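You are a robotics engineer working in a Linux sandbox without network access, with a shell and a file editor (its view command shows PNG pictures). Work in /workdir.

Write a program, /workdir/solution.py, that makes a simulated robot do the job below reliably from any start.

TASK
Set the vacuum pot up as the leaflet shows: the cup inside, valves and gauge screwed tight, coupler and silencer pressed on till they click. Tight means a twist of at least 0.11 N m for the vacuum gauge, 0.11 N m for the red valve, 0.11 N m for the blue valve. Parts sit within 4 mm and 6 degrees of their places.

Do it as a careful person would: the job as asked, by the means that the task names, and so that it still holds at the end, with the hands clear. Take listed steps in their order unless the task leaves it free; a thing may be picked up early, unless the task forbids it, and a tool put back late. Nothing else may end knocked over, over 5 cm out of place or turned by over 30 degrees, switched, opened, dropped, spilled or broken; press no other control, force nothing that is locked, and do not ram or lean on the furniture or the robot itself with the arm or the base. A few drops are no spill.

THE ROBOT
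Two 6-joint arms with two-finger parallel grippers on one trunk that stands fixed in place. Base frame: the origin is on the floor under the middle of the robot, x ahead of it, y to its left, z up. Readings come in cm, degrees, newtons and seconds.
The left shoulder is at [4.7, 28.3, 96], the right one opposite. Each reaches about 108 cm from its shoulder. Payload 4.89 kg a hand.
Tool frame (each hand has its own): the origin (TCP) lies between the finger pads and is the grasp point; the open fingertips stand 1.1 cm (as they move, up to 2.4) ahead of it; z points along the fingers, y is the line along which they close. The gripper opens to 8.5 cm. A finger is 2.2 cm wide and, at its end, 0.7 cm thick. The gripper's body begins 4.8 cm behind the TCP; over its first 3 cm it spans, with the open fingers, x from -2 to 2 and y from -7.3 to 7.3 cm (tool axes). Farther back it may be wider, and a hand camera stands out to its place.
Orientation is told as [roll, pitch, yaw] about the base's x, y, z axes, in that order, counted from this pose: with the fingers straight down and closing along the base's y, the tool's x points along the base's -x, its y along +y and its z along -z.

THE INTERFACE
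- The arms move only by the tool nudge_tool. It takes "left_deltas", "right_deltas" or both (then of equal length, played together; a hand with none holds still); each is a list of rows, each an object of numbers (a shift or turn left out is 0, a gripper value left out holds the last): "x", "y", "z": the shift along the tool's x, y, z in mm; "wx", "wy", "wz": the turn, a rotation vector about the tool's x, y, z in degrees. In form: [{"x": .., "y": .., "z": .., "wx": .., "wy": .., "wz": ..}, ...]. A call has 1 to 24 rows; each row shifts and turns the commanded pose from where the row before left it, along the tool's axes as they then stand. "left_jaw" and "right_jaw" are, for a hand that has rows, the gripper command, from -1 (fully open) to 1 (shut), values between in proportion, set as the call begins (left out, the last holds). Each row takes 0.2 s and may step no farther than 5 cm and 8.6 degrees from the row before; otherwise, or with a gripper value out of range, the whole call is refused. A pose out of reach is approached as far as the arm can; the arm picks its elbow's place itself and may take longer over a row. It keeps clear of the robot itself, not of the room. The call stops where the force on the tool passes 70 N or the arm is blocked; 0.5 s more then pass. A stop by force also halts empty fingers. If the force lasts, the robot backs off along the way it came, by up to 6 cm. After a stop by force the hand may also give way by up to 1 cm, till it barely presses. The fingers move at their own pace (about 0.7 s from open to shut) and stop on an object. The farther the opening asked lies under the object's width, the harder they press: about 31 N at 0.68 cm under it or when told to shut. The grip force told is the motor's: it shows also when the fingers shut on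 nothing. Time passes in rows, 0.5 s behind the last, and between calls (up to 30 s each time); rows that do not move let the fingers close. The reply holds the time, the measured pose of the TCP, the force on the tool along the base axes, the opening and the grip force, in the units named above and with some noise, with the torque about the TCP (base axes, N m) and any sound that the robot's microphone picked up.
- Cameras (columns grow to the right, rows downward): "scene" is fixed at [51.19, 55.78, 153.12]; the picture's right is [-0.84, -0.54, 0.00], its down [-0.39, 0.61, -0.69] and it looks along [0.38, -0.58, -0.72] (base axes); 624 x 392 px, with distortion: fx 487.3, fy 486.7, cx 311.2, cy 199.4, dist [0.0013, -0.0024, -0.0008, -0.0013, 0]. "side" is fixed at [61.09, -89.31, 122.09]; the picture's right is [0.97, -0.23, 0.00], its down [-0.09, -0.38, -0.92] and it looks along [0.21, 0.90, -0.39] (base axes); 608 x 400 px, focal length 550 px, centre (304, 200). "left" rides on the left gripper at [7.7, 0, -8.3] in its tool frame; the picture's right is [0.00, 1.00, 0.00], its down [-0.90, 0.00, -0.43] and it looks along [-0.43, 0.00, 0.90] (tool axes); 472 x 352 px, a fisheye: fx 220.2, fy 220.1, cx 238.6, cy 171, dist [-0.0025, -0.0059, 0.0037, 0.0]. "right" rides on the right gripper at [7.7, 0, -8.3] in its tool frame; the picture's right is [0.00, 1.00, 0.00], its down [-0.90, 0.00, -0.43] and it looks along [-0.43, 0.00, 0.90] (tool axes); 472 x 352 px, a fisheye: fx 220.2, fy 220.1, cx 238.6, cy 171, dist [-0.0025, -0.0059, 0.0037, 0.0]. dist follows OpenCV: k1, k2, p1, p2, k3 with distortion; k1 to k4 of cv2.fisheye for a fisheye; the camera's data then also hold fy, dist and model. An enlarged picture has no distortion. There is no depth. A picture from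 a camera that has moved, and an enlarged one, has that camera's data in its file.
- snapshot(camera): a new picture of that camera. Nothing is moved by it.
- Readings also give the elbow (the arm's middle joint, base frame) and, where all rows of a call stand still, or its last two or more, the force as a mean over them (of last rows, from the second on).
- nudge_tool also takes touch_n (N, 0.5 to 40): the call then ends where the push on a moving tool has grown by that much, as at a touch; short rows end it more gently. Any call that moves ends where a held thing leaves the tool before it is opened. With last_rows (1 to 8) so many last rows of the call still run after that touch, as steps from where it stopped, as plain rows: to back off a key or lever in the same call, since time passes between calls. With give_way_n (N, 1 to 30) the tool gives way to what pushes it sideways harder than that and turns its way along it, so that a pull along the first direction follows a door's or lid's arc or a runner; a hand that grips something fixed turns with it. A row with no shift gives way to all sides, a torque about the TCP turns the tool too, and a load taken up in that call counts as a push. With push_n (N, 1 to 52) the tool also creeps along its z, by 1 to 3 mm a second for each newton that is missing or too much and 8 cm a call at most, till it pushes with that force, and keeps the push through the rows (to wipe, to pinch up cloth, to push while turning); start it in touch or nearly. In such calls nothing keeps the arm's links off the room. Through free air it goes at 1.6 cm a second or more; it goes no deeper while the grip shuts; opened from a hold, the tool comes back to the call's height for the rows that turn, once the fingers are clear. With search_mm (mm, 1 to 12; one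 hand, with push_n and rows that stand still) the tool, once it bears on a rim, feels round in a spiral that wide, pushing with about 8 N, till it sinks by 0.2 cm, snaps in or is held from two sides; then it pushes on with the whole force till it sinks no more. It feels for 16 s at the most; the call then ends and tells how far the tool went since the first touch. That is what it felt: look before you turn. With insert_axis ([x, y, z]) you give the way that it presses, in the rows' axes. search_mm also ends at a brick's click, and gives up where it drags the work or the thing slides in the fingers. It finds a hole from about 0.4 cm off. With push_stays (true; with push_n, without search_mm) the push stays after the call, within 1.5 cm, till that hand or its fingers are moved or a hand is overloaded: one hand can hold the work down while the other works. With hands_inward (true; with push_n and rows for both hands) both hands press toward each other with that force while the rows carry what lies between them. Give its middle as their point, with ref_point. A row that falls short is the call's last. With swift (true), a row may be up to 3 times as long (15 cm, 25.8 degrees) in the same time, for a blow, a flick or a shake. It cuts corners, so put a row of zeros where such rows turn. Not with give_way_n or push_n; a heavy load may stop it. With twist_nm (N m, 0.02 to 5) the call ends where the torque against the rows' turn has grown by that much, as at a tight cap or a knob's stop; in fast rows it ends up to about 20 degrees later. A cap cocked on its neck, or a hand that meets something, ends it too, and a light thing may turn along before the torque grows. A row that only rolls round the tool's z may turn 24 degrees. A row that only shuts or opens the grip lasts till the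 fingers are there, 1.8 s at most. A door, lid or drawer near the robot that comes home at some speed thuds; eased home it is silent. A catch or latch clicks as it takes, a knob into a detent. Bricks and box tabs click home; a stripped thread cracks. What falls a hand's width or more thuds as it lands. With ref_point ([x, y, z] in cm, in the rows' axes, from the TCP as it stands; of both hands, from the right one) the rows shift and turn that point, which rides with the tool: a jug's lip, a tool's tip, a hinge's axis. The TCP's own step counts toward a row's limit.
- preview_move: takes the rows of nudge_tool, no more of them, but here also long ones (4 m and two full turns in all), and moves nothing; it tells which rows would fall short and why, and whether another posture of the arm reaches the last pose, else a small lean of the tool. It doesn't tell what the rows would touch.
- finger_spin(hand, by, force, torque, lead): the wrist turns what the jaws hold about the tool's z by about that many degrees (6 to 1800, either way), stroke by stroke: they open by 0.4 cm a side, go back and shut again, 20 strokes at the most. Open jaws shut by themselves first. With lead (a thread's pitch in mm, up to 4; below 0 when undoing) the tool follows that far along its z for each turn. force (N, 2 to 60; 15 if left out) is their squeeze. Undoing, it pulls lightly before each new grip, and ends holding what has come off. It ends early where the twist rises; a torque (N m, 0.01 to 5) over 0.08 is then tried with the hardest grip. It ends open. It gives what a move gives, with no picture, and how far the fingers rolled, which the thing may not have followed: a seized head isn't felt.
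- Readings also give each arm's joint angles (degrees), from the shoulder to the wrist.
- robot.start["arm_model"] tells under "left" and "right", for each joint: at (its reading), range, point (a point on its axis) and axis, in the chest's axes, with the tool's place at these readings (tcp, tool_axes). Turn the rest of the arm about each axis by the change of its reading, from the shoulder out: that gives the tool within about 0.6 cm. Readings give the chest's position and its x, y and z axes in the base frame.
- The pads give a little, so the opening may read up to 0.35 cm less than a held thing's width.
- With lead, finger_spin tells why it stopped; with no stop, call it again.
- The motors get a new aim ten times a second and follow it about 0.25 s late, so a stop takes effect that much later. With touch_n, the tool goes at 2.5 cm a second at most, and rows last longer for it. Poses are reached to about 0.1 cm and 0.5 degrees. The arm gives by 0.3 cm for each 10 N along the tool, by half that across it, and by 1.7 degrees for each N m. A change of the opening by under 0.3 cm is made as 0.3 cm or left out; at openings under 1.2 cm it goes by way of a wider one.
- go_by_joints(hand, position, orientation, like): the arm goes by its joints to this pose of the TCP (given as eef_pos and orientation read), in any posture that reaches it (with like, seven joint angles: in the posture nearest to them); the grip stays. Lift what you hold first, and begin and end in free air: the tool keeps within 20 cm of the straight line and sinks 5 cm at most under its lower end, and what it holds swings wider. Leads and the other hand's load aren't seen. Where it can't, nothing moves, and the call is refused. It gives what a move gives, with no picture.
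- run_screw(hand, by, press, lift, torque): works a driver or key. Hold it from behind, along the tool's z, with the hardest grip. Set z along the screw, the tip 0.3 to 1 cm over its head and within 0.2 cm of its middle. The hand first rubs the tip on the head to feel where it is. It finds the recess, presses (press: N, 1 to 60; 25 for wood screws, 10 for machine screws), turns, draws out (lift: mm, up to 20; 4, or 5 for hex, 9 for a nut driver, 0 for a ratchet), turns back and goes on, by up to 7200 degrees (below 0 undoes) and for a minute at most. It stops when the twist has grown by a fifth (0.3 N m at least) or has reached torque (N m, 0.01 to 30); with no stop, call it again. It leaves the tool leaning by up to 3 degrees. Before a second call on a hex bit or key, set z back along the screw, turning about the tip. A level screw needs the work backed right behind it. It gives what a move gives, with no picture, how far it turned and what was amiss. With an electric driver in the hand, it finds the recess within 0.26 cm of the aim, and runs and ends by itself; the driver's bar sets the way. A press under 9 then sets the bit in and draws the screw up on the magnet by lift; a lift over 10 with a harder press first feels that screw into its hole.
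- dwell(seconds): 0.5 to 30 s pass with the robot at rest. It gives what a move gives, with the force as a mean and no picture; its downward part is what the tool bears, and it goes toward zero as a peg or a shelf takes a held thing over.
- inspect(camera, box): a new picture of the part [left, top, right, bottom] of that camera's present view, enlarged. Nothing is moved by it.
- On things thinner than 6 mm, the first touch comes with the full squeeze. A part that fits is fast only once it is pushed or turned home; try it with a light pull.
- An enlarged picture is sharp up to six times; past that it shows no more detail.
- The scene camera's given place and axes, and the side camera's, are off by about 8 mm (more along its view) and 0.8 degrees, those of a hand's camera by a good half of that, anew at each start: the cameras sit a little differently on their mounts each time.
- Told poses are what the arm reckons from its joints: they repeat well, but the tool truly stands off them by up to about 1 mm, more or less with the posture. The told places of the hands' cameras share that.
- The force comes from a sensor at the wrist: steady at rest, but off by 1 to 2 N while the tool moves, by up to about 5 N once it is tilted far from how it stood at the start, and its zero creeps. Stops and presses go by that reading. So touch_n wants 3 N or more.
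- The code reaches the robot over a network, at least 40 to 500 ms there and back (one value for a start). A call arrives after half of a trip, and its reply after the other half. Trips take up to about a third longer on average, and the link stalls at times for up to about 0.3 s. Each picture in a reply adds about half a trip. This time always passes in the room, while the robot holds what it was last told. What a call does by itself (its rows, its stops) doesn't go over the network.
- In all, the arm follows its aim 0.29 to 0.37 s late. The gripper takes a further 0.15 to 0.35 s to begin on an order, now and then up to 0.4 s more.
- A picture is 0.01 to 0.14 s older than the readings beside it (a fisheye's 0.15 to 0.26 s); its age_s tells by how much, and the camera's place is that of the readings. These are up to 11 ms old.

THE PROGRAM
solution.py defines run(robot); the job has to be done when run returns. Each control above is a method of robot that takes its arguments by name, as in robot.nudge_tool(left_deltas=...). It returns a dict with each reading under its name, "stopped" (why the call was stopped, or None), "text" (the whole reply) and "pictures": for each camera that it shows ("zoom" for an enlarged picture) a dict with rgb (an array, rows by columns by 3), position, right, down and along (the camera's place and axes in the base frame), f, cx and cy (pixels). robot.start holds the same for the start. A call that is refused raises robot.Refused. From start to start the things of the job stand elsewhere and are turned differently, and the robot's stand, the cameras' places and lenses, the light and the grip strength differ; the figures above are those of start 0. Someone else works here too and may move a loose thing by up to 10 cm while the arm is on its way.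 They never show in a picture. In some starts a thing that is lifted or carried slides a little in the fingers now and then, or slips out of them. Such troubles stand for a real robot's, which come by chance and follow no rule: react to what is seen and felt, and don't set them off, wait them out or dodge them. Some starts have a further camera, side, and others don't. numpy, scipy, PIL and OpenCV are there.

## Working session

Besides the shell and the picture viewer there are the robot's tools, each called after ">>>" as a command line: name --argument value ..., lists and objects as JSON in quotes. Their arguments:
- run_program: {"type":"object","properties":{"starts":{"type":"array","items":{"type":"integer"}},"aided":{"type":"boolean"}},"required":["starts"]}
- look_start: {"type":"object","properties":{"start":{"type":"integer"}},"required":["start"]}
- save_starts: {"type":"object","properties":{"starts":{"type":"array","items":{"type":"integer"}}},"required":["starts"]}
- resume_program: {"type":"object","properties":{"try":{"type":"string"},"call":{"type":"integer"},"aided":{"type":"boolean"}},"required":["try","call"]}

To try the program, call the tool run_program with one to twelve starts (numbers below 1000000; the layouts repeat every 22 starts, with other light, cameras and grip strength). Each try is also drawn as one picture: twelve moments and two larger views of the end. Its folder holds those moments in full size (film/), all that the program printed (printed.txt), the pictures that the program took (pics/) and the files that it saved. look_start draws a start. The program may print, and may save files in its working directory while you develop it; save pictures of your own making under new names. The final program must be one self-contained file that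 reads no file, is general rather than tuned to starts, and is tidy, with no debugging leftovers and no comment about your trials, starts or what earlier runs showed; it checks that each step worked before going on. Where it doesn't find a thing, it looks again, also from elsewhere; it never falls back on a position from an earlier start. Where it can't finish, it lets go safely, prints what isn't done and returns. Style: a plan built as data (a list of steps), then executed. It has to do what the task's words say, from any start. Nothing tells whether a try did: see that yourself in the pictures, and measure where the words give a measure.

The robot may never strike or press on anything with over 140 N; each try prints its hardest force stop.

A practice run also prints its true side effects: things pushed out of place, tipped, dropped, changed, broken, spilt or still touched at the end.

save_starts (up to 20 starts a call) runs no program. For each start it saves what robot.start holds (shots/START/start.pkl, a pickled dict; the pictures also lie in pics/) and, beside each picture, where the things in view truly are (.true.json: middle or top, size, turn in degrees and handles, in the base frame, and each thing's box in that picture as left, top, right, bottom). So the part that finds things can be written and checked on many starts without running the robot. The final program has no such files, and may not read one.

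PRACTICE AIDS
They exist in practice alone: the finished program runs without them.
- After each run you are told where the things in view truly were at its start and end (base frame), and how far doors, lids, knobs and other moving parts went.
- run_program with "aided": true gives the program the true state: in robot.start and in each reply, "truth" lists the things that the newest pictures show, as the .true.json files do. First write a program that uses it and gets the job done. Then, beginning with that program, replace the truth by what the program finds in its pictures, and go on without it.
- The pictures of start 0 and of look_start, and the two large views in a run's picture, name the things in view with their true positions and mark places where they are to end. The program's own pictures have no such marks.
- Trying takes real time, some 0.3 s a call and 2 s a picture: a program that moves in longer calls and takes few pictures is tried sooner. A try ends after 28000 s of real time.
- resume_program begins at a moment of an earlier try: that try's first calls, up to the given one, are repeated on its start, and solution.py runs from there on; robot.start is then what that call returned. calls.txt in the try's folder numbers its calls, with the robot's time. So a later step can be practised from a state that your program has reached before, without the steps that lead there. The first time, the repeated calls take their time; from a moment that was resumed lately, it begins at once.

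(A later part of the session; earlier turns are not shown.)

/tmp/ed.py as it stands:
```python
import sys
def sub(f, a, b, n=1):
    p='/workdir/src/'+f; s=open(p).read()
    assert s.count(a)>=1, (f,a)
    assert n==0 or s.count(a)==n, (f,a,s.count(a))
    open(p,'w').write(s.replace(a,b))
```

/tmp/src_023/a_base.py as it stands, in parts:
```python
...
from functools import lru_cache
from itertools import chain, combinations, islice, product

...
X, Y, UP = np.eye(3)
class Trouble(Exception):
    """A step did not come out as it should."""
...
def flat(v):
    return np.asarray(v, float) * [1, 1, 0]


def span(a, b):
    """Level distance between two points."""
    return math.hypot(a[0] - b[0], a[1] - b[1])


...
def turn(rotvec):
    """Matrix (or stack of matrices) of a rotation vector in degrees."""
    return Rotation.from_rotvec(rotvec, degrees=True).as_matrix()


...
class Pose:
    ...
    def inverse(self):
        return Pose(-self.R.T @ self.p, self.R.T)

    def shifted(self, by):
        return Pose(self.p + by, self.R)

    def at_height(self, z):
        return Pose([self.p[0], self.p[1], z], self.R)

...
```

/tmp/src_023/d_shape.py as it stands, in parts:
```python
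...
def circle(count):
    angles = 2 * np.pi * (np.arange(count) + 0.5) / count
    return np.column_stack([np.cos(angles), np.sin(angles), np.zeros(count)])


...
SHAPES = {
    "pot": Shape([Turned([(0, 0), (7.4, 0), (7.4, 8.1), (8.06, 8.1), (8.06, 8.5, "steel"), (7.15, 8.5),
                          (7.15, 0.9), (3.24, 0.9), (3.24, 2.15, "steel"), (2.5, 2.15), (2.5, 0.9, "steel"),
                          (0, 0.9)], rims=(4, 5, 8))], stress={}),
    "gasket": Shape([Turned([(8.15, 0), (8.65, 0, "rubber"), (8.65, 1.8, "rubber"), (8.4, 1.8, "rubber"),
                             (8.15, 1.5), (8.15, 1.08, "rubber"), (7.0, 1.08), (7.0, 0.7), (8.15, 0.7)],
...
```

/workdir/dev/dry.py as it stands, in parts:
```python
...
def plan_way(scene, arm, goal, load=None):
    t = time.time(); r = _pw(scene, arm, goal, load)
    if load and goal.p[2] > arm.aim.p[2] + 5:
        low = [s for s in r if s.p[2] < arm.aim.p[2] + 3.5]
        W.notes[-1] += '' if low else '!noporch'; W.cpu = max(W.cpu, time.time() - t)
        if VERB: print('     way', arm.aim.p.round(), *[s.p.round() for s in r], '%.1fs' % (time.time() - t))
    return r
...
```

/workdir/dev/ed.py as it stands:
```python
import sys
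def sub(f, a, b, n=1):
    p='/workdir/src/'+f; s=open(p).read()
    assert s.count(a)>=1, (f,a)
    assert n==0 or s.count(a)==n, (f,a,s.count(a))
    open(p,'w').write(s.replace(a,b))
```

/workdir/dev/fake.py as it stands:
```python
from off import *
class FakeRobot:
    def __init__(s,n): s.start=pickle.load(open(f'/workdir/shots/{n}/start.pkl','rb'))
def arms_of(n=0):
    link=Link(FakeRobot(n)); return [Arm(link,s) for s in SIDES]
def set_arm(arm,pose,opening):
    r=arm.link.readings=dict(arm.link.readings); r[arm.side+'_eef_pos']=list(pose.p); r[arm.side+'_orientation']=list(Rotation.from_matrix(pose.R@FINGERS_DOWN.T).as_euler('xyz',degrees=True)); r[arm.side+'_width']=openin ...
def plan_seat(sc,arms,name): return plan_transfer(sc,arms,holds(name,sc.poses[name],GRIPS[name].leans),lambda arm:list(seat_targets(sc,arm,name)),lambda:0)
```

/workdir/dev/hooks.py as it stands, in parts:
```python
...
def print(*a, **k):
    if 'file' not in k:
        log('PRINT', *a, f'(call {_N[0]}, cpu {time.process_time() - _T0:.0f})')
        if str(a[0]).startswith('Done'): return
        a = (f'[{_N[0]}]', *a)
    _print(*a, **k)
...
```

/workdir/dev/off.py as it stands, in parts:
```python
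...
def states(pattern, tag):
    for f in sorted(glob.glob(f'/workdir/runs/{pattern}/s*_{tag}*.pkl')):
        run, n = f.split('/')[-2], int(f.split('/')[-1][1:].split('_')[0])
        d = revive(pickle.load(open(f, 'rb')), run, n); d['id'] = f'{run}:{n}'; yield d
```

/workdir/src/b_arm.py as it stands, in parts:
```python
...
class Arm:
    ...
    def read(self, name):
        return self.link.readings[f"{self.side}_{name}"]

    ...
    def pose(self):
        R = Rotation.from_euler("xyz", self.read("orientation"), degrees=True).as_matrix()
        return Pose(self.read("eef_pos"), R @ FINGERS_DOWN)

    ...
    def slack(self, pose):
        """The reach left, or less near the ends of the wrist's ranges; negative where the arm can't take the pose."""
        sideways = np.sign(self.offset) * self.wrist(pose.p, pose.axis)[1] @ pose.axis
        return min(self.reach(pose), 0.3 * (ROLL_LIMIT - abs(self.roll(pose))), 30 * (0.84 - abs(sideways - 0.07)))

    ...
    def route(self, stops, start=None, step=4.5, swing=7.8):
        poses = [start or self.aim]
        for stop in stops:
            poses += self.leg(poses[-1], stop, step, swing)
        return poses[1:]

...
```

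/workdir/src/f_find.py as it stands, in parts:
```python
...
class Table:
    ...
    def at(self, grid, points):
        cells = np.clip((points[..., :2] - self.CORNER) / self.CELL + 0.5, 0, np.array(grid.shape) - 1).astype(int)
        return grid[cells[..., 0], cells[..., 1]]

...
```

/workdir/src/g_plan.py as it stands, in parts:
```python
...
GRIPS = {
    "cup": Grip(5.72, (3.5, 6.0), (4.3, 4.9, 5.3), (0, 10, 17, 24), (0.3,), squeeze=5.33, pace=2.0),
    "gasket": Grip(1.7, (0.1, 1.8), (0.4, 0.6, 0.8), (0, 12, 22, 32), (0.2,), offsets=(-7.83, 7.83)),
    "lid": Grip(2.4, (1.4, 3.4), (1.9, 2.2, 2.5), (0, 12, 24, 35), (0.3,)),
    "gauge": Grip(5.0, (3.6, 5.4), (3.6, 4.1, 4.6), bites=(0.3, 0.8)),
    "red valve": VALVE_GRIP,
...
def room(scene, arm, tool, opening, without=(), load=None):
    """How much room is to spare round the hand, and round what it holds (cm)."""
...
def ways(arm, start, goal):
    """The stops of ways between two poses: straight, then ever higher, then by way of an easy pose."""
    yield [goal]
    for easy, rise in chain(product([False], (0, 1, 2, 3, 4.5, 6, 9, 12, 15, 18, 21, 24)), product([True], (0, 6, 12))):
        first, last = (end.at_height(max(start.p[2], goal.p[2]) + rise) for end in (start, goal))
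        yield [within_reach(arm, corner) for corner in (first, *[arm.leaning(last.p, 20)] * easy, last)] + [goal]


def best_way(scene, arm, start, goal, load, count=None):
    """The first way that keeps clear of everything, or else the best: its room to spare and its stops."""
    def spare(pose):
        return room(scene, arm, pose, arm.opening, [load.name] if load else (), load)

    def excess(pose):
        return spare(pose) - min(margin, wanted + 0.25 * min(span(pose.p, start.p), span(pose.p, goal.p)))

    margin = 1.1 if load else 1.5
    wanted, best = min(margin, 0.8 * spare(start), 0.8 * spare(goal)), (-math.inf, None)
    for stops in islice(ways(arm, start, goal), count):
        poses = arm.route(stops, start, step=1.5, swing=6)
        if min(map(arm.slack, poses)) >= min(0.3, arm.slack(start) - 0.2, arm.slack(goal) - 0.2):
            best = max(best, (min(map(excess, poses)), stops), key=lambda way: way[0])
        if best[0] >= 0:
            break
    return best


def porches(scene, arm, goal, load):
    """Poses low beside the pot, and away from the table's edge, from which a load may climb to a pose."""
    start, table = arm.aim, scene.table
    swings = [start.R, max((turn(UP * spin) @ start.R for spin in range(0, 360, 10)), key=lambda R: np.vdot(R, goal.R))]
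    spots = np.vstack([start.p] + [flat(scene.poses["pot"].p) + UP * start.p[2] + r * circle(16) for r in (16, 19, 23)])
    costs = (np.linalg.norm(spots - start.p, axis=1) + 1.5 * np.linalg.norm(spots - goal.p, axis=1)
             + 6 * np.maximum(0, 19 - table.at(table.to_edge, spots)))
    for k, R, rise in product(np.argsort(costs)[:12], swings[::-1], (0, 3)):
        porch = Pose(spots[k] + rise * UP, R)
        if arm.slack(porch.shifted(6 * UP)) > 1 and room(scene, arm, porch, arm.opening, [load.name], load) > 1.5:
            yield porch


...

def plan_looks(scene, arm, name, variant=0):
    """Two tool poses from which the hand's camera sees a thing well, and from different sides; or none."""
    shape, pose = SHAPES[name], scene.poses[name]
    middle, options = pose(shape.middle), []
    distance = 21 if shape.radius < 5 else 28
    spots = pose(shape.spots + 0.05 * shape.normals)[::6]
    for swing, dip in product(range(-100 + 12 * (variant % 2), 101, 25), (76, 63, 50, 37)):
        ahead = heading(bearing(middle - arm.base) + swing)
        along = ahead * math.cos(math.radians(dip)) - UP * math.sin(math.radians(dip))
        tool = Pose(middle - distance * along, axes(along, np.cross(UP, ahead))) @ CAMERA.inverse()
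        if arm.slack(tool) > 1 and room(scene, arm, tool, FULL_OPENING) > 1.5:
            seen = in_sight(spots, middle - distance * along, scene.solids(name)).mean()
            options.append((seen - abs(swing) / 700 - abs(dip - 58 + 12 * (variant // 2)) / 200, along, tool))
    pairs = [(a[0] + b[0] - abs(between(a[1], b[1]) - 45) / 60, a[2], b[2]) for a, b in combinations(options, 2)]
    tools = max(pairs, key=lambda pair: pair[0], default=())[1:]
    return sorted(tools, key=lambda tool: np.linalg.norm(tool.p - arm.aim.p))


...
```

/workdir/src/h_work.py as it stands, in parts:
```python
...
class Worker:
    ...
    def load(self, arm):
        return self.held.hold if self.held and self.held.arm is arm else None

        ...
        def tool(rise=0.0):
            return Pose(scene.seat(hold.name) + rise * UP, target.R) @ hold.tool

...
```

```bash
cd /workdir; cat src/f_find.py
```

```text
# ---------------------------------------------------------------- finding things on the table

UPRIGHT = (0, 0)
VALVES = ("red valve", "blue valve")
VALVE_RESTS = ((90, 71), (90, -71), (90, 180), UPRIGHT)


@dataclass(frozen=True)
class Looks:
    """rests: the (tilt, spin) in which a thing comes to rest. anchor: a height on its axis with the
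    colours seen there. sure, clear: the worth from which a sighting is believed, and not bettered."""
    rests: tuple
    anchor: tuple = ()
    sure: float = 1.0
    clear: float = 1.35
    headings: range = range(0, 360, 15)

    @property
    def anchor_point(self):
        return UP * (self.anchor[0] if self.anchor else 0)


LOOKS = {
    "pot": Looks((UPRIGHT,), sure=1.4, clear=1.6),
    "gasket": Looks((UPRIGHT,)),
    "lid": Looks((UPRIGHT,), (3.0, "black"), sure=0.95, headings=range(0, 360, 8)),
    "board": Looks((UPRIGHT,), (0.9, "wood"), sure=1.2, clear=1.6, headings=range(-140, -39, 4)),
    "cup": Looks((UPRIGHT,), sure=1.2, clear=1.5),
    "gauge": Looks((UPRIGHT, (68, 0), (90, 0), (180, 0)), (4.6, "white", "black")),
    "red valve": Looks(VALVE_RESTS, (2.2, "red"), sure=0.8, clear=1.25),
    "blue valve": Looks(VALVE_RESTS, (2.2, "blue"), sure=0.8, clear=1.25),
    "silencer": Looks(((98, 0), UPRIGHT), (1.4, "brass", "bronze"), clear=1.45),
    "coupler": Looks(((90, 0), UPRIGHT), (1.3, "steel"), sure=0.9, clear=1.6),
}
RESTING = (0.5, 0.5, 0.08, 0.7, 0.7, 8)
ANYHOW = (0.45, 0.45, 0.45, 12, 12, 10)
STEADY = (0.2, 0.2, 0.12, 2, 2, 3)
IN_HAND = np.array([0.4, 0.04, 0.4, 1, 3, 1])


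def attitude(rest, bearing_):
    return turn(UP * bearing_) @ turn(Y * rest[0]) @ turn(UP * rest[1])


def rested(shape, turns, anchor, over):
    """Places for the turned shape with its anchor above the points over, and its lowest point at their height."""
    places = over - turns @ anchor
    places[..., 2] = over[..., 2] - (turns[..., 2, :] @ shape.hull.T).min(-1)
    return places


def covered(view, solids, above):
    """The part of a view that shows the fingers or those pieces of the solids that rise above a height."""
    mask = np.zeros(view.size[::-1], np.uint8)
    for shape, pose in solids + [view.fingers]:
        for piece in shape.pieces:
            corners = pose(piece.hull)
            if corners[:, 2].max() > above:
                pixels = np.clip(view.project(corners), -9999, 9999).astype(np.int32)
                cv2.fillConvexPoly(mask, cv2.convexHull(pixels), 1)
    return cv2.dilate(mask, np.ones((5, 5), np.uint8))


def uncovered(views, solids, above):
    masks = {view: covered(view, solids, above) for view in views}
    return lambda view, pixels, every=1: sample(masks[view], pixels) == 0


class Table:
    """The table top on a grid: where it is, where it is bare, and where other things stand on it."""
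    CELL, CORNER, FARTHEST, CLUTTER_HEIGHT = 0.5, np.array([35.0, -70.0]), 105.0, 15.0

    def __init__(self, height, views, solids):
        self.height = height
        cells = np.moveaxis(np.mgrid[:180, :280], 0, -1) * self.CELL + self.CORNER
        self.points = np.dstack([cells, np.full(cells.shape[:2], height)])
        usable = uncovered(views, solids, height)
        seen, known, green = np.zeros((3, *cells.shape[:2]), bool)
        hidden = []
        for view in views:
            pixels = view.project(self.points)
            shown = view.shows(pixels) & usable(view, pixels)
            bare = likeness(sample(view.tints, pixels), *COLOURS["table"]) > 0.4
            seen |= shown
            known |= view.shows(pixels) & ~shown
            green |= shown & bare
            hidden.append(shown & ~bare)
        self.green = self.solid(green, 3)
        top = np.zeros(green.shape, np.uint8)
        if self.green.any():
            cv2.fillConvexPoly(top, cv2.convexHull(cv2.findNonZero(self.green.astype(np.uint8))), 1)
        past_edge = np.maximum.accumulate(self.green)
        unknown = ~seen & ~known & past_edge.any(1)[:, None]
        clutter = self.solid(past_edge & ~self.green & seen | unknown, 9)
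        self.to_edge, self.to_clutter, self.bare = map(self.depth, (top, ~clutter, self.green))
        self.out_of_bounds = (top == 0) | (cells[..., 0] > self.FARTHEST)
        for region in hidden:
            backdrop = self.solid(past_edge & (region | ~self.green & (seen | ~known)), 17)
            self.out_of_bounds |= backdrop | np.roll(backdrop, -8, 0)

    @staticmethod
    def solid(region, size):
        return cv2.morphologyEx(region.astype(np.uint8), cv2.MORPH_OPEN, np.ones((size, size), np.uint8)) > 0

    def depth(self, region):
        return cv2.distanceTransform(region.astype(np.uint8), cv2.DIST_L2, 5) * self.CELL

    def at(self, grid, points):
        cells = np.clip((points[..., :2] - self.CORNER) / self.CELL + 0.5, 0, np.array(grid.shape) - 1).astype(int)
        return grid[cells[..., 0], cells[..., 1]]

    def openness(self, points, radius):
        """The share of bare table on a ring round each point."""
        return self.at(self.green, points[:, None] + radius * circle(16)).mean(1)

    def clutter_gap(self, points):
        return np.maximum(self.at(self.to_clutter, points) - 0.5, points[..., 2] - self.height - self.CLUTTER_HEIGHT)


def anchor_match(looks, points, views, usable):
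    """How well the colours at these points suit the thing's anchor."""
    total, seen = np.zeros((2, len(points)))
    for view in views:
        pixels = view.project(points[:, None])
        shown, tints = (view.shows(pixels) & usable(view, pixels))[:, 0], sample(view.tints, pixels)[:, 0]
        total += shown * np.max([likeness(tints, *COLOURS[colour]) for colour in looks.anchor[1:]], 0)
        seen += shown
    return total / (seen + 0.2)


def outline_match(shape, turns, places, views):
    """For a batch of poses that are all tilted alike: how well their outline from above lies on edges."""
    eye = shape.middle + 40 * turns[0, 2]
    points, tangents = shape.edges(eye)
    seen = in_sight(points, eye, [(shape, Pose(np.zeros(3)))])
    turns = np.swapaxes(turns, 1, 2)
    points, tangents = points[seen] @ turns + places[:, None], tangents[seen] @ turns
    total, shown = np.zeros((2, len(places)))
    for view in views:
        pixels, across = view.normals(points, tangents)
        total += view.edge_score(pixels, across, 6 if shape.radius > 5 else 3)
        shown += view.shows(pixels).mean(1)
    return total / np.maximum(shown, 0.6)


def lying(name, grounds, odds):
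    """For each rest of a thing, on the points grounds: its turns, its places, the axes to turn it about, the odds."""
    shape, looks = SHAPES[name], LOOKS[name]
    for rest in looks.rests:
        R = attitude(rest, 0)
        pivots = np.tile(UP, (len(grounds), 1)) if shape.keyed or rest[0] % 180 else None
        yield np.tile(R, (len(grounds), 1, 1)), rested(shape, R, looks.anchor_point, grounds), pivots, odds


def leaning(name, pot, solids):
    """The same for a gasket or lid that lies aslant on the pot, or leans against it."""
    shape, ups = SHAPES[name], np.arange(0, 12, 0.2)
    steps = np.arange(0, 30, 0.1)
    inside = gap(pot.p + steps[:, None, None] * X + ups[:, None] * UP, solids) < 0.05
    ridge = (inside * ups).max(1)
    underside = np.vstack([r * circle(90) for r in ((7.0, 7.8, 8.6) if name == "gasket" else np.linspace(1, 8, 12))])
    section = []
    for tilt, away in product(range(-60, 75, 4), np.arange(0.5, 18, 0.6)):
        points = underside @ turn(Y * tilt).T
        lifts = np.interp(np.hypot(points[:, 0] + away, points[:, 1]), steps, ridge) - points[:, 2]
        touching = points[lifts > lifts.max() - 0.7, 0]
        if touching.min() < 1 and touching.max() > -1 and abs(tilt) > 3:
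            section.append(Pose([away, 0, lifts.max() - 0.2], turn(Y * tilt)))
    poses = [Pose(pot.p, turn(UP * swing)) @ pose for swing in range(0, 360, 4) for pose in section]
    turns, places = np.array([pose.R for pose in poses]), np.array([pose.p for pose in poses])
    yield turns, places, turns[..., 2] if shape.keyed else None, np.zeros(len(poses))


def proposals(name, views, usable, layouts):
    """The likeliest poses of a thing among those of the layouts."""
    shape, looks = SHAPES[name], LOOKS[name]
    found = []
    for turns, places, pivots, odds in layouts:
        anchors, where = places + turns @ looks.anchor_point, np.arange(len(places))
        if looks.anchor:
            hint = anchor_match(looks, anchors, views, usable)
            where = np.argsort(-hint * (odds + 0.2))[:min(500, max(1, (hint > 0.25).sum()))]
        turns = turns[where]
        if pivots is not None:
            turns = np.concatenate([turn(pivots[where] * spin) @ turns for spin in looks.headings])
            where = np.tile(where, len(looks.headings))
        places = anchors[where] - turns @ looks.anchor_point
        best = np.argsort(-colour_match(shape, turns, places, views, usable, every=4) - 0.4 * odds[where])[:500]
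        turns, places = turns[best], places[best]
        colours = colour_match(shape, turns, places, views, usable)
        scores = colours + 0.4 * odds[where[best]] + outline_match(shape, turns, places, views)
        found += [(scores[k], Pose(places[k], turns[k])) for k in np.flatnonzero(colours > 0.15)]
    chosen = []
    for _, pose in sorted(found, key=lambda pair: -pair[0]):
        if all(span(pose(shape.middle), other(shape.middle)) > 2.5
               or between(pose.axis, other.axis) > 60 for other in chosen):
            chosen.append(pose)
            yield pose


def best_views(views, shape, pose):
    """The views that show the most of a thing."""
    shown = {view: view.shows(view.project(pose(shape.spots))).mean() for view in views}
    ranked = sorted(views, key=lambda view: -shown[view] * view.pixels(1, pose.p))
    return [view for view in ranked if shown[view] > 0.3][:3 if shape.radius < 12 else 5]


@dataclass(frozen=True)
class Seat:
    """A part belongs on another at an offset. From hover cm above, it is lowered till it bears with touch
    newtons; over the last lead cm it is guided. It sinks further when it is driven home."""
    on: str
    offset: np.ndarray
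    hover: float
    lead: float
    touch: float = 4.0
    sink: float = 0.0


SEATS = {
    "cup": Seat("pot", 0.9 * UP, 9.0, 1.2, 3.0),
    "gasket": Seat("pot", 7.8 * UP, 2.5, 0.7),
    "lid": Seat("gasket", 1.1 * UP, 2.5, 0.7, 8.0),
    **{name: Seat("lid", stud + 2.0 * UP, 2.5, 0.65, sink=0.3) for name, stud in STUDS.items()},
    "silencer": Seat("blue valve", 4.3 * UP, 2.9, 1.1, sink=0.1),
    "coupler": Seat("red valve", 4.3 * UP, 2.9, 1.1, sink=0.1),
}
STACK = ("pot", "gasket", "lid")
KIT_RADIUS = 47.0


class Scene:
    """What is known of the table and the things. mounted: the pot and what has been put on it.
    centre: the point that the kit lies round. doubts: the sightings that a close look did not bear out."""

    def __init__(self, table):
        self.table, self.poses, self.mounted, self.home = table, {}, ["pot"], set()
        self.centre, self.doubts = None, []

    @property
    def top(self):
        return [name for name in STACK if name in self.mounted][-1]

    @property
    def loose(self):
        return [name for name in GRIPS if name in self.poses and name not in self.mounted]

    def solids(self, *without):
        return [(SHAPES[name], pose) for name, pose in self.poses.items() if name not in without]

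    def put(self, name, pose):
        """Takes a thing's new pose, evened to its ground if it is close to that, and moves along what goes with it."""
        if between(pose.axis, UP) < 2:
            R, middle = axes(UP, pose.R[:, 0]), SHAPES[name].middle
            pose = Pose(pose(middle) - middle, R)
        dropped = self.dropped(name, pose)
        if abs(dropped.p[2] - pose.p[2]) < 0.3 or pose(SHAPES[name].hull)[:, 2].min() < self.table.height:
            pose = dropped
        if name in self.mounted and name in self.poses:
            old = self.poses[name]
            spin = turn(UP * wrap(bearing(pose.R[:, 0]) - bearing(old.R[:, 0])))
            motion = Pose(flat(pose.p), spin) @ Pose(-flat(old.p))
            for other in self.mounted:
                if name in STACK or other in SEATS and SEATS[other].on == name:
                    self.poses[other] = motion @ self.poses[other]
        self.poses[name] = pose

    def level(self, name):
        """The height at which a part belongs."""
        if name not in SEATS:
            return self.table.height
        seat = SEATS[name]
        return self.level(seat.on) + seat.offset[2] - seat.sink * (name in self.home)

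    def has_seat(self, name):
        return name in SEATS and SEATS[name].on in self.mounted and SEATS[name].on in self.poses

    def seat(self, name):
        """Where a part belongs."""
        return flat(self.poses[SEATS[name].on](flat(SEATS[name].offset))) + UP * self.level(name)

    def seated(self, name, pose):
        off = pose.p - self.seat(name)
        return math.hypot(*off[:2]) < 0.4 and -0.4 < off[2] < 0.45 and between(pose.axis, UP) < 6

    def depth_in_pot(self, name):
        """How far a part reaches down inside the pot."""
        points = self.poses["pot"].local(self.poses[name](SHAPES[name].hull))
        return SHAPES["pot"].height - points[np.hypot(points[:, 0], points[:, 1]) < 6.8, 2].min(initial=math.inf)

    def ground(self, name, points):
        """The points, dropped to the level on which the thing would rest there."""
        if name in self.mounted:
            return flat(points) + UP * self.level(name)
        points = flat(points) + UP * self.table.height
        if name in STACK and "pot" in self.poses:
            top = self.poses[self.top].p
            points[np.linalg.norm(flat(points - top), axis=1) < 8, 2] = top[2] + SHAPES[self.top].height
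        for support, rise in (("board", 0.9), ("lid", 1.2)):
            if support in self.poses and SHAPES[name].radius < 5:
                pose = self.poses[support]
                over = SHAPES[support].gap(pose.local(flat(points) + UP * (pose.p[2] + 0.4))) < 0.4
                points[over, 2] = pose.p[2] + rise
        if self.has_seat(name) and name not in STACK:
            over = np.linalg.norm(flat(points - self.seat(name)), axis=1) < (7 if name == "cup" else 0.6)
            points[over, 2] = self.level(name)
        return points

    def dropped(self, name, pose):
        """The pose, lowered straight down to its ground."""
        shape = SHAPES[name]
        return Pose(rested(shape, pose.R, shape.middle, self.ground(name, pose([shape.middle]))[0]), pose.R)

    def resting(self, name, pose, views):
        """The best fit among the poses near this one in which the thing is at rest."""
        shape = SHAPES[name]
        turns = [attitude(rest, bearing(pose.axis if rest[0] % 180 else pose.R[:, 0])) for rest in LOOKS[name].rests]
        turns += [attitude(UPRIGHT, spin) for spin in range(0, 360, 10) if name in VALVES]
        turns = np.array([R for R in turns if between(R[:, 2], pose.axis) < 35])
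        if not len(turns):
            return Sighting(pose)
        places = rested(shape, turns, shape.middle, self.ground(name, np.tile(pose(shape.middle), (len(turns), 1))))
        k = colour_match(shape, turns, places, views, lambda *_: True).argmax()
        return Fit(shape, Pose(places[k], turns[k]), views, self.solids(name), RESTING).sighting()

    def refit(self, name, pose, views, thorough=False):
        """The thing's pose near a guess: at rest, if that fits about as well as any other way."""
        resting = self.resting(name, pose, views)
        if resting.worth >= LOOKS[name].clear and not thorough:
            return resting
        loose = Fit(SHAPES[name], pose, views, self.solids(name), ANYHOW).sighting()
        return loose if loose.worth > resting.worth + (0.07 if len(views) > 1 else 0.3) else resting

    def guesses(self, name, views, within):
        """Likely poses of a thing: where it was last seen, on the table, on or against the pot, on its seat."""
        shape, table, step = SHAPES[name], self.table, 2 if SHAPES[name].radius > 4 else 1
        allowed = table.to_edge > 0 if shape.radius > 5 else ~table.out_of_bounds
        if self.centre is not None:
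            allowed &= np.linalg.norm(flat(table.points - self.centre), axis=2) < KIT_RADIUS
        if name in self.poses:
            yield self.poses[name]
            allowed &= np.linalg.norm(flat(table.points - self.poses[name](shape.middle)), axis=2) < within
        grounds = self.ground(name, table.points[::step, ::step][allowed[::step, ::step]])
        odds = np.maximum(table.openness(grounds, min(shape.radius, 9) + 1.5), 0.5 * (grounds[:, 2] > table.height))
        others = self.solids(name, *(self.mounted if name in self.mounted else ()))
        high = grounds[:, 2] > table.height + 3
        for layer, count in ((~high & (odds > 0.15), 4), (high, 2)):
            if layer.any():
                usable = uncovered(views, others, grounds[layer, 2].min() + 1.5)
                yield from islice(proposals(name, views, usable, lying(name, grounds[layer], odds[layer])), count)
        if name in STACK and name not in self.mounted and self.centre is not None:
            layouts = leaning(name, self.poses["pot"], [(SHAPES[each], self.poses[each]) for each in self.mounted])
            yield from islice(proposals(name, views, uncovered(views, [], 0), layouts), 3)
        if within == math.inf and self.has_seat(name):
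            yield Pose(self.seat(name))

    def doubt(self, name, pose):
        """What speaks against a sighting: it is far out, far from the last one, or where a close look has failed."""
        far_out = 0 if self.centre is None else max(0, span(pose.p, self.centre) - 0.75 * KIT_RADIUS)
        moved = np.clip(span(pose.p, self.poses.get(name, pose).p) - 5, 0, 15)
        failed = sum(other == name and span(pose.p, p) < 2 for other, p in self.doubts)
        return 0.02 * (far_out + moved) + 0.3 * failed

    def search(self, name, views, within=math.inf):
        """The best sighting of a thing. Of two that fit about as well, the one that takes up more room wins."""
        shape, found = SHAPES[name], [(-math.inf, Sighting(None))]
        for guess in self.guesses(name, views, within):
            shown = best_views(views, shape, guess)
            seen = self.refit(name, guess, shown, thorough=within < math.inf) if shown else Sighting(None)
            if seen.outline > 0.5:
                footprint = cv2.contourArea(cv2.convexHull(np.float32(seen.pose(shape.hull)[:, :2])))
                worth = seen.worth - self.doubt(name, seen.pose)
                found.append((worth + 0.3 * math.log(footprint), seen))
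                if worth >= LOOKS[name].clear:
                    break
        return max(found, key=lambda pair: pair[0])[1]

    def update(self, views):
        """Finds all that may have moved in a survey's views; a loose thing that isn't seen is forgotten."""
        self.table = Table(self.table.height, views, [])
        earlier = {name: self.poses.pop(name) for name in list(self.poses) if name not in self.mounted}
        for name in LOOKS:
            if name in self.mounted and name != self.top:
                continue
            if name in ("cup", "gauge"):
                self.table = Table(self.table.height, views, self.solids())
            if name in earlier:
                self.poses[name] = earlier[name]
            seen = self.search(name, views)
            if seen.worth >= LOOKS[name].sure:
                self.put(name, seen.pose)
                if name == "pot" and self.centre is None:
                    self.centre = seen.pose.p - 8 * X
            elif name not in self.mounted:
                self.poses.pop(name, None)
        self.table = Table(self.table.height, views, self.solids())
```

```bash
cd /workdir/dev; export OMP_NUM_THREADS=1; (timeout 560 python3 dry.py -v 025_start23 025_start35 025_start27 025_start29 > /tmp/d1.txt 2>&1 &) ; timeout 560 python3 dry.py -v 025_start26 025_start30 025_start34 025_start36 > /tmp/d2.txt 2>&1; sleep 5; cat /tmp/d1.txt | cut -c1-170 | head -42; grep -h "^025" /tmp/d1.txt /tmp/d2.txt | cut -c1-200
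```

```text
      cupR0.8 tilt 10/10 [76. 17. 74.] [90. -0. 75.]
        way [75. 17. 83.] [75. 17. 91.] [ 87. -16.  91.] [90. -1. 90.] 0.2s
      gasL1.7 tilt 0/0 [94. 24. 74.] [90. -0. 82.]
        way [90. 31. 79.] [90. 31. 79.] [90. 31. 87.] [86.  6. 87.] [86.  6. 87.] 0.1s
      lidR1.0 tilt 12/12 [ 90. -22.  74.] [90. -0. 83.]
        way [ 90. -21.  81.] [ 86. -19.  84.] [ 86. -19.  90.] [90. -1. 90.] [90. -1. 90.] 0.1s
      redR0.9 tilt 35/55 [75. 25. 75.] [ 89. -30.  85.]
        way [74. 21. 79.] [90. -8. 82.] [90. -8. 92.] [ 87. -29.  92.] [ 87. -29.  91.] 0.4s
      bluR1.6 tilt 15/75 [ 74. -12.  76.] [ 82. -27.  85.]
        way [ 77. -12.  80.] [ 83. -11.  83.] [ 82. -11.  91.] [ 80. -27.  91.] [ 80. -27.  91.] 0.1s
      gauL0.5 tilt 13/54 [69.  9. 75.] [ 88. -22.  85.]
        way [72. 12. 80.] [72. 12. 81.] [82. -4. 81.] [80. -3. 93.] [ 87. -22.  93.] [ 87. -22.  93.] 0.2s
      couR1.4 tilt 14/74 [ 72. -29.  75.] [ 89. -30.  89.]
        way [ 71. -28.  79.] [ 71. -28.  88.] [ 89. -11.  88.] [ 89. -11.  95.] [ 87. -31.  95.] [ 87. -31.  94.] 0.9s
      silR2.2 tilt 12/84 [ 68. -12.  75.] [ 82. -27.  89.]
        way [ 69. -11.  79.] [ 69. -11.  80.] [ 83. -11.  80.] [ 82. -11.  93.] [ 79. -27.  93.] [ 79. -27.  93.] 0.2s
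025_start23 cupR0.8!noporch gasL1.7 lidR1.0 redR0.9 bluR1.6 gauL0.5 couR1.4!noporch silR2.2 pot [ 86. -26.] rows 2172 high 286 waycpu 0.9 110s
      cupR0.8 tilt 17/17 [75. 20. 74.] [92. -2. 75.]
        way [75. 20. 83.] [83. 11. 83.] [83. 11. 92.] [92. -2. 92.] [92. -2. 91.] 0.1s
      gasL1.9 tilt 12/12 [95. 27. 74.] [92. -2. 82.]
        way [92. 35. 79.] [92. 35. 79.] [92. 35. 87.] [89.  5. 87.] [89.  5. 87.] 0.1s
      lidR2.4 tilt 12/12 [ 93. -22.  74.] [92. -2. 83.]
        way [ 93. -23.  81.] [ 96. -21.  81.] [ 96. -21.  89.] [92. -2. 89.] [92. -2. 89.] 0.1s
      gauL0.8(aside) tilt 0/0 [76.  1. 75.] [77. 34. 74.]
      bluL3.3(aside) tilt 30/30 [86.  7. 75.] [91. 34. 75.]
   Trouble with the pot within reach: the fingers did not get hold of the lid's knob.
      redR0.9 tilt 34/55 [ 79. -26.  75.] [87. 17. 85.]
        way [ 76. -29.  79.] [ 76. -29.  80.] [87. -1. 80.] [87. -1. 91.] [86. 16. 91.] [86. 16. 91.] 0.4s
      bluL1.1 tilt 21/74 [91. 34. 75.] [80. 15. 85.]
        way [88. 32. 80.] [88. 32. 80.] [88. 32. 93.] [78. 15. 93.] [78. 15. 91.] 0.6s
      gauL0.0 tilt 0/0 [77. 34. 74.] [82. 22. 85.]
        way [77. 34. 82.] [86. 34. 85.] [86. 34. 93.] [82. 22. 93.] [82. 22. 93.] 0.1s
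      couR1.8 tilt 24/64 [84. -7. 75.] [87. 17. 89.]
        way [81. -6. 79.] [87. -1. 79.] [87. -1. 94.] [87. 15. 94.] [87. 15. 94.] 0.1s
      silL2.7 tilt 23/74 [74. 11. 75.] [80. 15. 89.]
        way [72. 10. 79.] [72. 10. 80.] [86.  2. 80.] [86.  2. 94.] [78. 15. 94.] [78. 15. 94.] 0.3s
025_start35 cupR0.8 gasL1.9 lidR2.4 gauL0.8(aside) bluL3.3(aside) redR0.9 bluL1.1 gauL0.0 couR1.8 silL2.7 pot [83. 18.] rows 2496 high 266 waycpu 0.6 183s
      cupL1.8 tilt 24/24 [72. 25. 74.] [97.  3. 75.]
        way [72. 25. 83.] [72. 25. 84.] [88. 17. 84.] [88. 17. 92.] [96.  4. 92.] [96.  4. 91.] 0.1s
      gasL2.2 tilt 12/12 [95. 31. 74.] [97.  3. 82.]
        way [91. 38. 79.] [91. 38. 79.] [91. 38. 87.] [93. 10. 87.] [93. 10. 87.] 0.1s
      lidR1.2 tilt 35/35 [ 94. -19.  74.] [97.  3. 83.]
025_start23 cupR0.8!noporch gasL1.7 lidR1.0 redR0.9 bluR1.6 gauL0.5 couR1.4!noporch silR2.2 pot [ 86. -26.] rows 2172 high 286 waycpu 0.9 110s
025_start35 cupR0.8 gasL1.9 lidR2.4 gauL0.8(aside) bluL3.3(aside) redR0.9 bluL1.1 gauL0.0 couR1.8 silL2.7 pot [83. 18.] rows 2496 high 266 waycpu 0.6 183s
025_start27 cupL1.8 gasL2.2 lidR1.2 redL1.8!noporch bluL0.6 gauL0.0 couL3.5 silL2.8 pot [88. 37.] rows 2159 high 253 waycpu 0.3 119s
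025_start26 cupR0.5 gasL1.7 lidR1.0 redR0.7 bluL0.5!noporch gauL0.1 couR1.2 silR2.2 pot [85. 19.] rows 2262 high 257 waycpu 0.4 92s
025_start30 cupL1.0 gasL1.9 lidR3.0 redL0.9 bluL1.9 gauL0.3 couL1.6 silR3.1!noporch pot [88. 34.] rows 2172 high 270 waycpu 0.3 105s
025_start34 cupL0.8 gasL1.6 lidR2.4 redL2.2 bluR0.7 gauL0.0 couL1.3 silR2.4 pot [85. 27.] rows 2128 high 260 waycpu 0.3 118s
025_start36 cupR0.8 gasL1.7 lidR1.9 redR0.9!noporch bluL0.7 gauL0.1 couL2.4!noporch silR2.1!noporch pot [87. 26.] rows 2228 high 266 waycpu 0.5 96s
```

```bash
cd /workdir/dev; export OMP_NUM_THREADS=1; cat > x.py <<'EOF'
from ed import sub
s=open('../src/g_plan.py').read()
a=s.index('def porches('); b=s.index('def plan_looks(')
new='''def stake(scene, arm, stops, load):
    """What is at stake along a way if the load should fall: the more, the higher and the nearer the table's edge."""
    places = np.array([pose(load.tool.inverse().p) for pose in arm.route(stops, step=GRIPS[load.name].pace)])
    falls = np.maximum(places[:, 2] - scene.table.height, 0)
    return (np.exp(-scene.table.at(scene.table.to_edge, places) / (1 + 0.5 * falls)) + falls / 60).sum()


def porches(scene, arm, goal, load):
    """Poses low beside the pot from which a load may climb to a pose, with the least that is at stake that way."""
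    start, pot = arm.aim, scene.poses["pot"].p
    aligned = max((turn(UP * spin) @ start.R for spin in range(0, 360, 10)), key=lambda R: np.vdot(R, goal.R))
    spots = np.vstack([start.p] + [flat(pot) + UP * start.p[2] + radius * circle(16) for radius in (15, 18, 22)])
    detours = np.linalg.norm(spots - start.p, axis=1) + np.linalg.norm(spots - goal.p, axis=1)
    for spot, R in product(spots[np.argsort(detours)[:24]], (aligned, start.R)):
        for porch in (Pose(spot + rise * UP, R) for rise in (0, 3)):
            if arm.slack(porch.shifted(6 * UP)) > 1 and room(scene, arm, porch, arm.opening, [load.name], load) > 1.5:
                yield stake(scene, arm, [porch, porch.at_height(goal.p[2]), goal], load), porch
                break


def plan_way(scene, arm, goal, load=None):
    """The stops of the lowest clear way to a pose. A load stays low over the table till it is beside the pot."""
    spare, stops = best_way(scene, arm, arm.aim, goal, load)
    if load and goal.p[2] > arm.aim.p[2] + 5:
        least = stake(scene, arm, stops, load) if spare >= 0 else math.inf
        for hope, porch in sorted(porches(scene, arm, goal, load), key=lambda option: option[0])[:12]:
            if hope > 0.9 * least:
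                break
            clear, low = best_way(scene, arm, arm.aim, porch, load, 7)
            if clear >= 0:
                low = low[:-1] or low
                clear, climb = best_way(scene, arm, low[-1], goal, load, 7)
                if clear >= 0 and stake(scene, arm, low + climb, load) < least:
                    spare, stops, least = clear, low + climb, stake(scene, arm, low + climb, load)
    if spare < -0.8:
        raise Trouble("there is no clear way for the arm")
    return stops


'''
open('../src/g_plan.py','w').write(s[:a]+new+s[b:])
s=open('dry.py').read()
s=s.replace("W.notes[-1] += '' if low else '!noporch';","W.notes[-1] += '(%.1f/%.1f)' % (stake(scene, arm, r, load), stake(scene, arm, best_way(scene, arm, arm.aim, goal, load)[1], load));")
open('dry.py','w').write(s)
EOF
python3 x.py;  (timeout 560 python3 dry.py -v 025_start23 025_start27 025_start29 > /tmp/d1.txt 2>&1 &) ; timeout 560 python3 dry.py -v 025_start26 025_start30  025_start36 > /tmp/d2.txt 2>&1; sleep 25; cat /tmp/d1.txt | cut -c1-170 | head -16; grep -h "^025" /tmp/d1.txt /tmp/d2.txt | cut -c1-260
```

```text
      cupR0.8 tilt 10/10 [76. 17. 74.] [90. -0. 75.]
        way [75. 17. 83.] [82. 12. 83.] [82. 12. 91.] [90. -1. 91.] [90. -1. 90.] 1.4s
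      gasL1.7 tilt 0/0 [94. 24. 74.] [90. -0. 82.]
        way [90. 31. 79.] [90. 31. 87.] [86.  6. 87.] [86.  6. 87.] 0.5s
      lidR1.0 tilt 12/12 [ 90. -22.  74.] [90. -0. 83.]
        way [ 90. -21.  81.] [ 90. -21.  90.] [90. -1. 90.] [90. -1. 90.] 1.2s
      redR0.9 tilt 35/55 [75. 25. 75.] [ 89. -30.  85.]
        way [74. 21. 79.] [90. -5. 79.] [90. -5. 92.] [ 87. -29.  92.] [ 87. -29.  91.] 1.3s
      bluR1.6 tilt 15/75 [ 74. -12.  76.] [ 82. -27.  85.]
        way [ 77. -12.  80.] [83. -9. 80.] [82. -9. 91.] [ 80. -27.  91.] [ 80. -27.  91.] 1.0s
      gauL0.5 tilt 13/54 [69.  9. 75.] [ 88. -22.  85.]
        way [72. 12. 80.] [72. 12. 93.] [ 87. -22.  93.] [ 87. -22.  93.] 0.4s
      couR1.4 tilt 14/74 [ 72. -29.  75.] [ 89. -30.  89.]
        way [ 71. -28.  79.] [ 71. -28.  82.] [ 76. -11.  82.] [ 76. -11.  95.] [ 87. -31.  95.] [ 87. -31.  94.] 2.7s
      silR2.2 tilt 12/84 [ 68. -12.  75.] [ 82. -27.  89.]
        way [ 69. -11.  79.] [ 83. -12.  82.] [ 82. -12.  93.] [ 79. -27.  93.] [ 79. -27.  93.] 1.0s
025_start26 cupR0.5(2.9/5.3) gasL1.7(2.1/2.1) lidR1.0(3.8/5.8) redR0.7(6.5/6.5) bluL0.5(8.3/8.3) gauL0.1(4.2/6.5) couR1.2(6.6/6.6) silR2.2(7.5/8.7) pot [85. 19.] rows 2232 high 237 waycpu 4.3 116s
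025_start30 cupL1.0(2.9/5.5) gasL1.9(2.8/2.8) lidR3.0(2.4/2.9) redL0.9(7.6/11.1) bluL1.9(9.1/11.3) gauL0.3(5.0/5.3) couL1.6(10.5/11.2) silR3.1(10.8/10.8) pot [88. 34.] rows 2167 high 269 waycpu 6.0 130s
025_start36 cupR0.8(3.1/6.0) gasL1.7(2.5/2.5) lidR1.9(3.4/5.9) redR0.9(10.4/13.2) bluL0.7(8.2/12.2) gauL0.1(4.4/6.4) couL2.4(8.6/10.1) silR2.1(10.8/10.8) pot [87. 26.] rows 2211 high 268 waycpu 3.7 98sgrep: /tmp/d1.txt: binary file matches
```

```bash
cd /workdir/dev; export OMP_NUM_THREADS=1; pkill -f dry.py; cat > x.py <<'EOF'
from ed import sub
s=open('../src/g_plan.py').read()
a=s.index('def best_way('); b=s.index('def plan_looks(')
new='''def best_way(scene, arm, start, goal, load, count=None, least=0.0):
    """The stops of the first way that keeps all margins, or else of the best that is short of them by no more than
    least; None if there is no such way."""
    def spare(pose):
        return room(scene, arm, pose, arm.opening, [load.name] if load else (), load)

    def excess(pose):
        return spare(pose) - min(margin, wanted + 0.25 * min(span(pose.p, start.p), span(pose.p, goal.p)))

    margin = 1.1 if load else 1.5
    wanted, best = min(margin, 0.8 * spare(start), 0.8 * spare(goal)), None
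    for stops in islice(ways(arm, start, goal), count):
        poses = arm.route(stops, start, step=1.5, swing=6)
        passed = list(takewhile(lambda left: left >= least, map(excess, poses)))
        if len(passed) < len(poses):
            continue
        if min(map(arm.slack, poses)) >= min(0.3, arm.slack(start) - 0.2, arm.slack(goal) - 0.2):
            best, least = stops, min(passed) + 0.01
            if least > 0:
                break
    return best


def porches(scene, arm, start, goal, load):
    """Low poses beside the pot that are better to climb from than start: near the goal, far from the table's edge."""
    table, pot = scene.table, scene.poses["pot"].p.copy()
    pot[2] = arm.aim.p[2]
    aligned = max((turn(UP * spin) @ start.R for spin in range(0, 360, 10)), key=lambda R: np.vdot(R, goal.R))
    spots = np.vstack([start.p] + [pot + radius * circle(16) for radius in (15, 18, 22)])
    costs = (0.7 * np.linalg.norm(spots - start.p, axis=1) + 1.5 * np.linalg.norm(spots - goal.p, axis=1)
             + (1 if SHAPES[load.name].radius > 4 else 4) * np.maximum(0, 19 - table.at(table.to_edge, spots)))
    for k, R in product([k for k in np.argsort(costs) if costs[k] <= costs[0]], (aligned, start.R)):
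        for porch in (Pose(spots[k] + rise * UP, R) for rise in (0, 2.5)):
            if arm.slack(porch.shifted(6 * UP)) > 1 and room(scene, arm, porch, arm.opening, [load.name], load) > 1.5:
                yield porch
                break


def low_way(scene, arm, goal, load):
    """The stops of a way on which a load stays low over the table till it is beside the pot; or None."""
    low, best = [arm.aim], None
    for _ in range(2):
        for porch in islice(porches(scene, arm, low[-1], goal, load), 14):
            hop = best_way(scene, arm, low[-1], porch, load, 4)
            climb = hop and best_way(scene, arm, (hop[:-1] or hop)[-1], goal, load, 7)
            if climb:
                low, best = low + hop, low[1:] + (hop[:-1] or hop) + climb
                break
        else:
            break
    return best


def plan_way(scene, arm, goal, load=None):
    """The stops of the lowest clear way to a pose."""
    stops = low_way(scene, arm, goal, load) if load and goal.p[2] > arm.aim.p[2] + 5 else None
    stops = stops or best_way(scene, arm, arm.aim, goal, load, least=-0.8)
    if not stops:
        raise Trouble("there is no clear way for the arm")
    return stops


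'''
open('../src/g_plan.py','w').write(s[:a]+new+s[b:])
sub('a_base.py','islice, product','islice, product, takewhile')
s=open('dry.py').read()
s=s.replace("W.notes[-1] += '(%.1f/%.1f)' % (stake(scene, arm, r, load), stake(scene, arm, best_way(scene, arm, arm.aim, goal, load)[1], load));","W.notes[-1] += '(%d)' % min(scene.table.at(scene.table.to_edge, (q @ load.tool.inverse()).p) for q in r + [goal] if q.p[2] > arm.aim.p[2] + 5);")
open('dry.py','w').write(s)
EOF
python3 x.py;  (timeout 560 python3 dry.py -v 025_start23 025_start27 025_start29 > /tmp/d1.txt 2>&1 &) ; timeout 560 python3 dry.py -v 025_start26 025_start30  025_start36 > /tmp/d2.txt 2>&1; sleep 25; cat /tmp/d1.txt | cut -c1-170 | head -16; grep -ah "^025" /tmp/d1.txt /tmp/d2.txt | cut -c1-260
```

```text
      cupR0.8 tilt 10/10 [76. 17. 74.] [90. -0. 75.]
        way [75. 17. 83.] [82. 12. 83.] [82. 12. 83.] [82. 12. 91.] [90. -1. 91.] [90. -1. 90.] 0.1s
      gasL1.7 tilt 0/0 [94. 24. 74.] [90. -0. 82.]
        way [90. 31. 79.] [90. 31. 79.] [90. 31. 79.] [90. 31. 87.] [86.  6. 87.] [86.  6. 87.] 0.2s
      lidR1.0 tilt 12/12 [ 90. -22.  74.] [90. -0. 83.]
        way [ 90. -21.  81.] [ 87. -18.  83.] [ 87. -18.  83.] [ 87. -18.  90.] [90. -1. 90.] [90. -1. 90.] 0.4s
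      redR0.9 tilt 35/55 [75. 25. 75.] [ 89. -30.  85.]
        way [74. 21. 79.] [90. -9. 82.] [90. -9. 82.] [90. -9. 92.] [ 87. -29.  92.] [ 87. -29.  91.] 0.2s
      bluR1.6 tilt 15/75 [ 74. -12.  76.] [ 82. -27.  85.]
        way [ 77. -12.  80.] [83. -9. 80.] [83. -9. 80.] [82. -9. 91.] [ 80. -27.  91.] [ 80. -27.  91.] 0.1s
      gauL0.5 tilt 13/54 [69.  9. 75.] [ 88. -22.  85.]
        way [72. 12. 80.] [ 76. -11.  83.] [ 76. -11.  83.] [ 76. -11.  93.] [ 87. -22.  93.] [ 87. -22.  93.] 0.2s
      couR1.4 tilt 14/74 [ 72. -29.  75.] [ 89. -30.  89.]
        way [ 71. -28.  79.] [ 71. -28.  82.] [ 78. -14.  82.] [ 78. -14.  82.] [ 89. -12.  82.] [ 89. -12.  95.] [ 87. -31.  95.] [ 87. -31.  94.] 0.5s
      silR2.2 tilt 12/84 [ 68. -12.  75.] [ 82. -27.  89.]
        way [ 69. -11.  79.] [ 69. -11.  82.] [ 83. -12.  82.] [ 83. -12.  82.] [ 83. -12.  82.] [ 82. -12.  93.] [ 79. -27.  93.] [ 79. -27.  93.] 0.1s
025_start23 cupR0.8(15) gasL1.7(22) lidR1.0(18) redR0.9(6) bluR1.6(9) gauL0.5(6) couR1.4(6) silR2.2(9) pot [ 86. -26.] rows 2168 high 263 waycpu 0.5 83s
025_start27 cupL1.8(19) gasL2.2(19) lidR1.2(14) redL1.8(2) bluL0.6(16) gauL0.0(16) couL3.5(23) silL2.8(8) pot [88. 37.] rows 2163 high 250 waycpu 0.5 86s
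025_start29 cupR0.8(16) gasL1.9(23) lidR2.7(18) redR0.6(15) bluL1.0(9) gauL0.0(17) couR1.2(7) silR2.7(16) pot [88. 27.] rows 2306 high 255 waycpu 0.2 67s
025_start26 cupR0.5(18) gasL1.7(26) lidR1.0(18) redR0.7(22) bluL0.5(7) gauL0.1(19) couR1.2(17) silR2.2(17) pot [85. 19.] rows 2279 high 272 waycpu 0.3 72s
025_start30 cupL1.0(19) gasL1.9(22) lidR3.0(17) redL0.9(22) bluL1.9(21) gauL0.3(16) couL1.6(18) silR3.1(9) pot [88. 34.] rows 2179 high 268 waycpu 0.2 85s
025_start36 cupR0.8(20) gasL1.7(23) lidR1.9(17) redR0.9(21) bluL0.7(19) gauL0.1(21) couL2.4(14) silR2.1(9) pot [87. 26.] rows 2236 high 264 waycpu 1.2 93s
```

```bash
cd /workdir/dev; export OMP_NUM_THREADS=1; cat > x.py <<'EOF'
exec(open('off.py').read())
ims=[]
for r in ['025_start23','025_start27','025_start26','025_start30']:
    sc = next(states(r, 'update'))['scene']; t=sc.table
    im=np.dstack([(t.to_edge>0)*90, t.green*120+(t.to_edge>19)*100, (t.to_clutter==0)*200]).astype(np.uint8)
    for n,p in sc.poses.items():
        c=((p.p[:2]-t.CORNER)/t.CELL).astype(int); cv2.circle(im,(int(c[1]),int(c[0])),int(min(SHAPES[n].radius,8)*2),(255,255,255),1)
    ims.append(cv2.resize(im[::-1,::-1],None,fx=2,fy=2,interpolation=0))
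    g=t.points[t.to_edge>0]; print(r,g.min(0),g.max(0))
cv2.imwrite('/tmp/a.png',np.vstack([np.hstack(ims[:2]),np.hstack(ims[2:])]))
EOF
python3 x.py; ls ../runs/025_start27/film | head -20
```

```text
025_start23 [ 67.5   -36.     73.968] [115.5    60.     73.968]
025_start27 [ 68.    -31.     73.938] [116.     60.5    73.938]
025_start26 [ 62.5   -40.5    73.988] [115.5    60.5    73.988]
025_start30 [ 68.    -31.     73.978] [116.     60.     73.978]
00_0s.png
01_35s.png
02_90s.png
03_146s.png
04_229s.png
05_326s.png
06_426s.png
07_590s.png
08_816s.png
09_1067s.png
10_1183s.png
11_1366s.png
```

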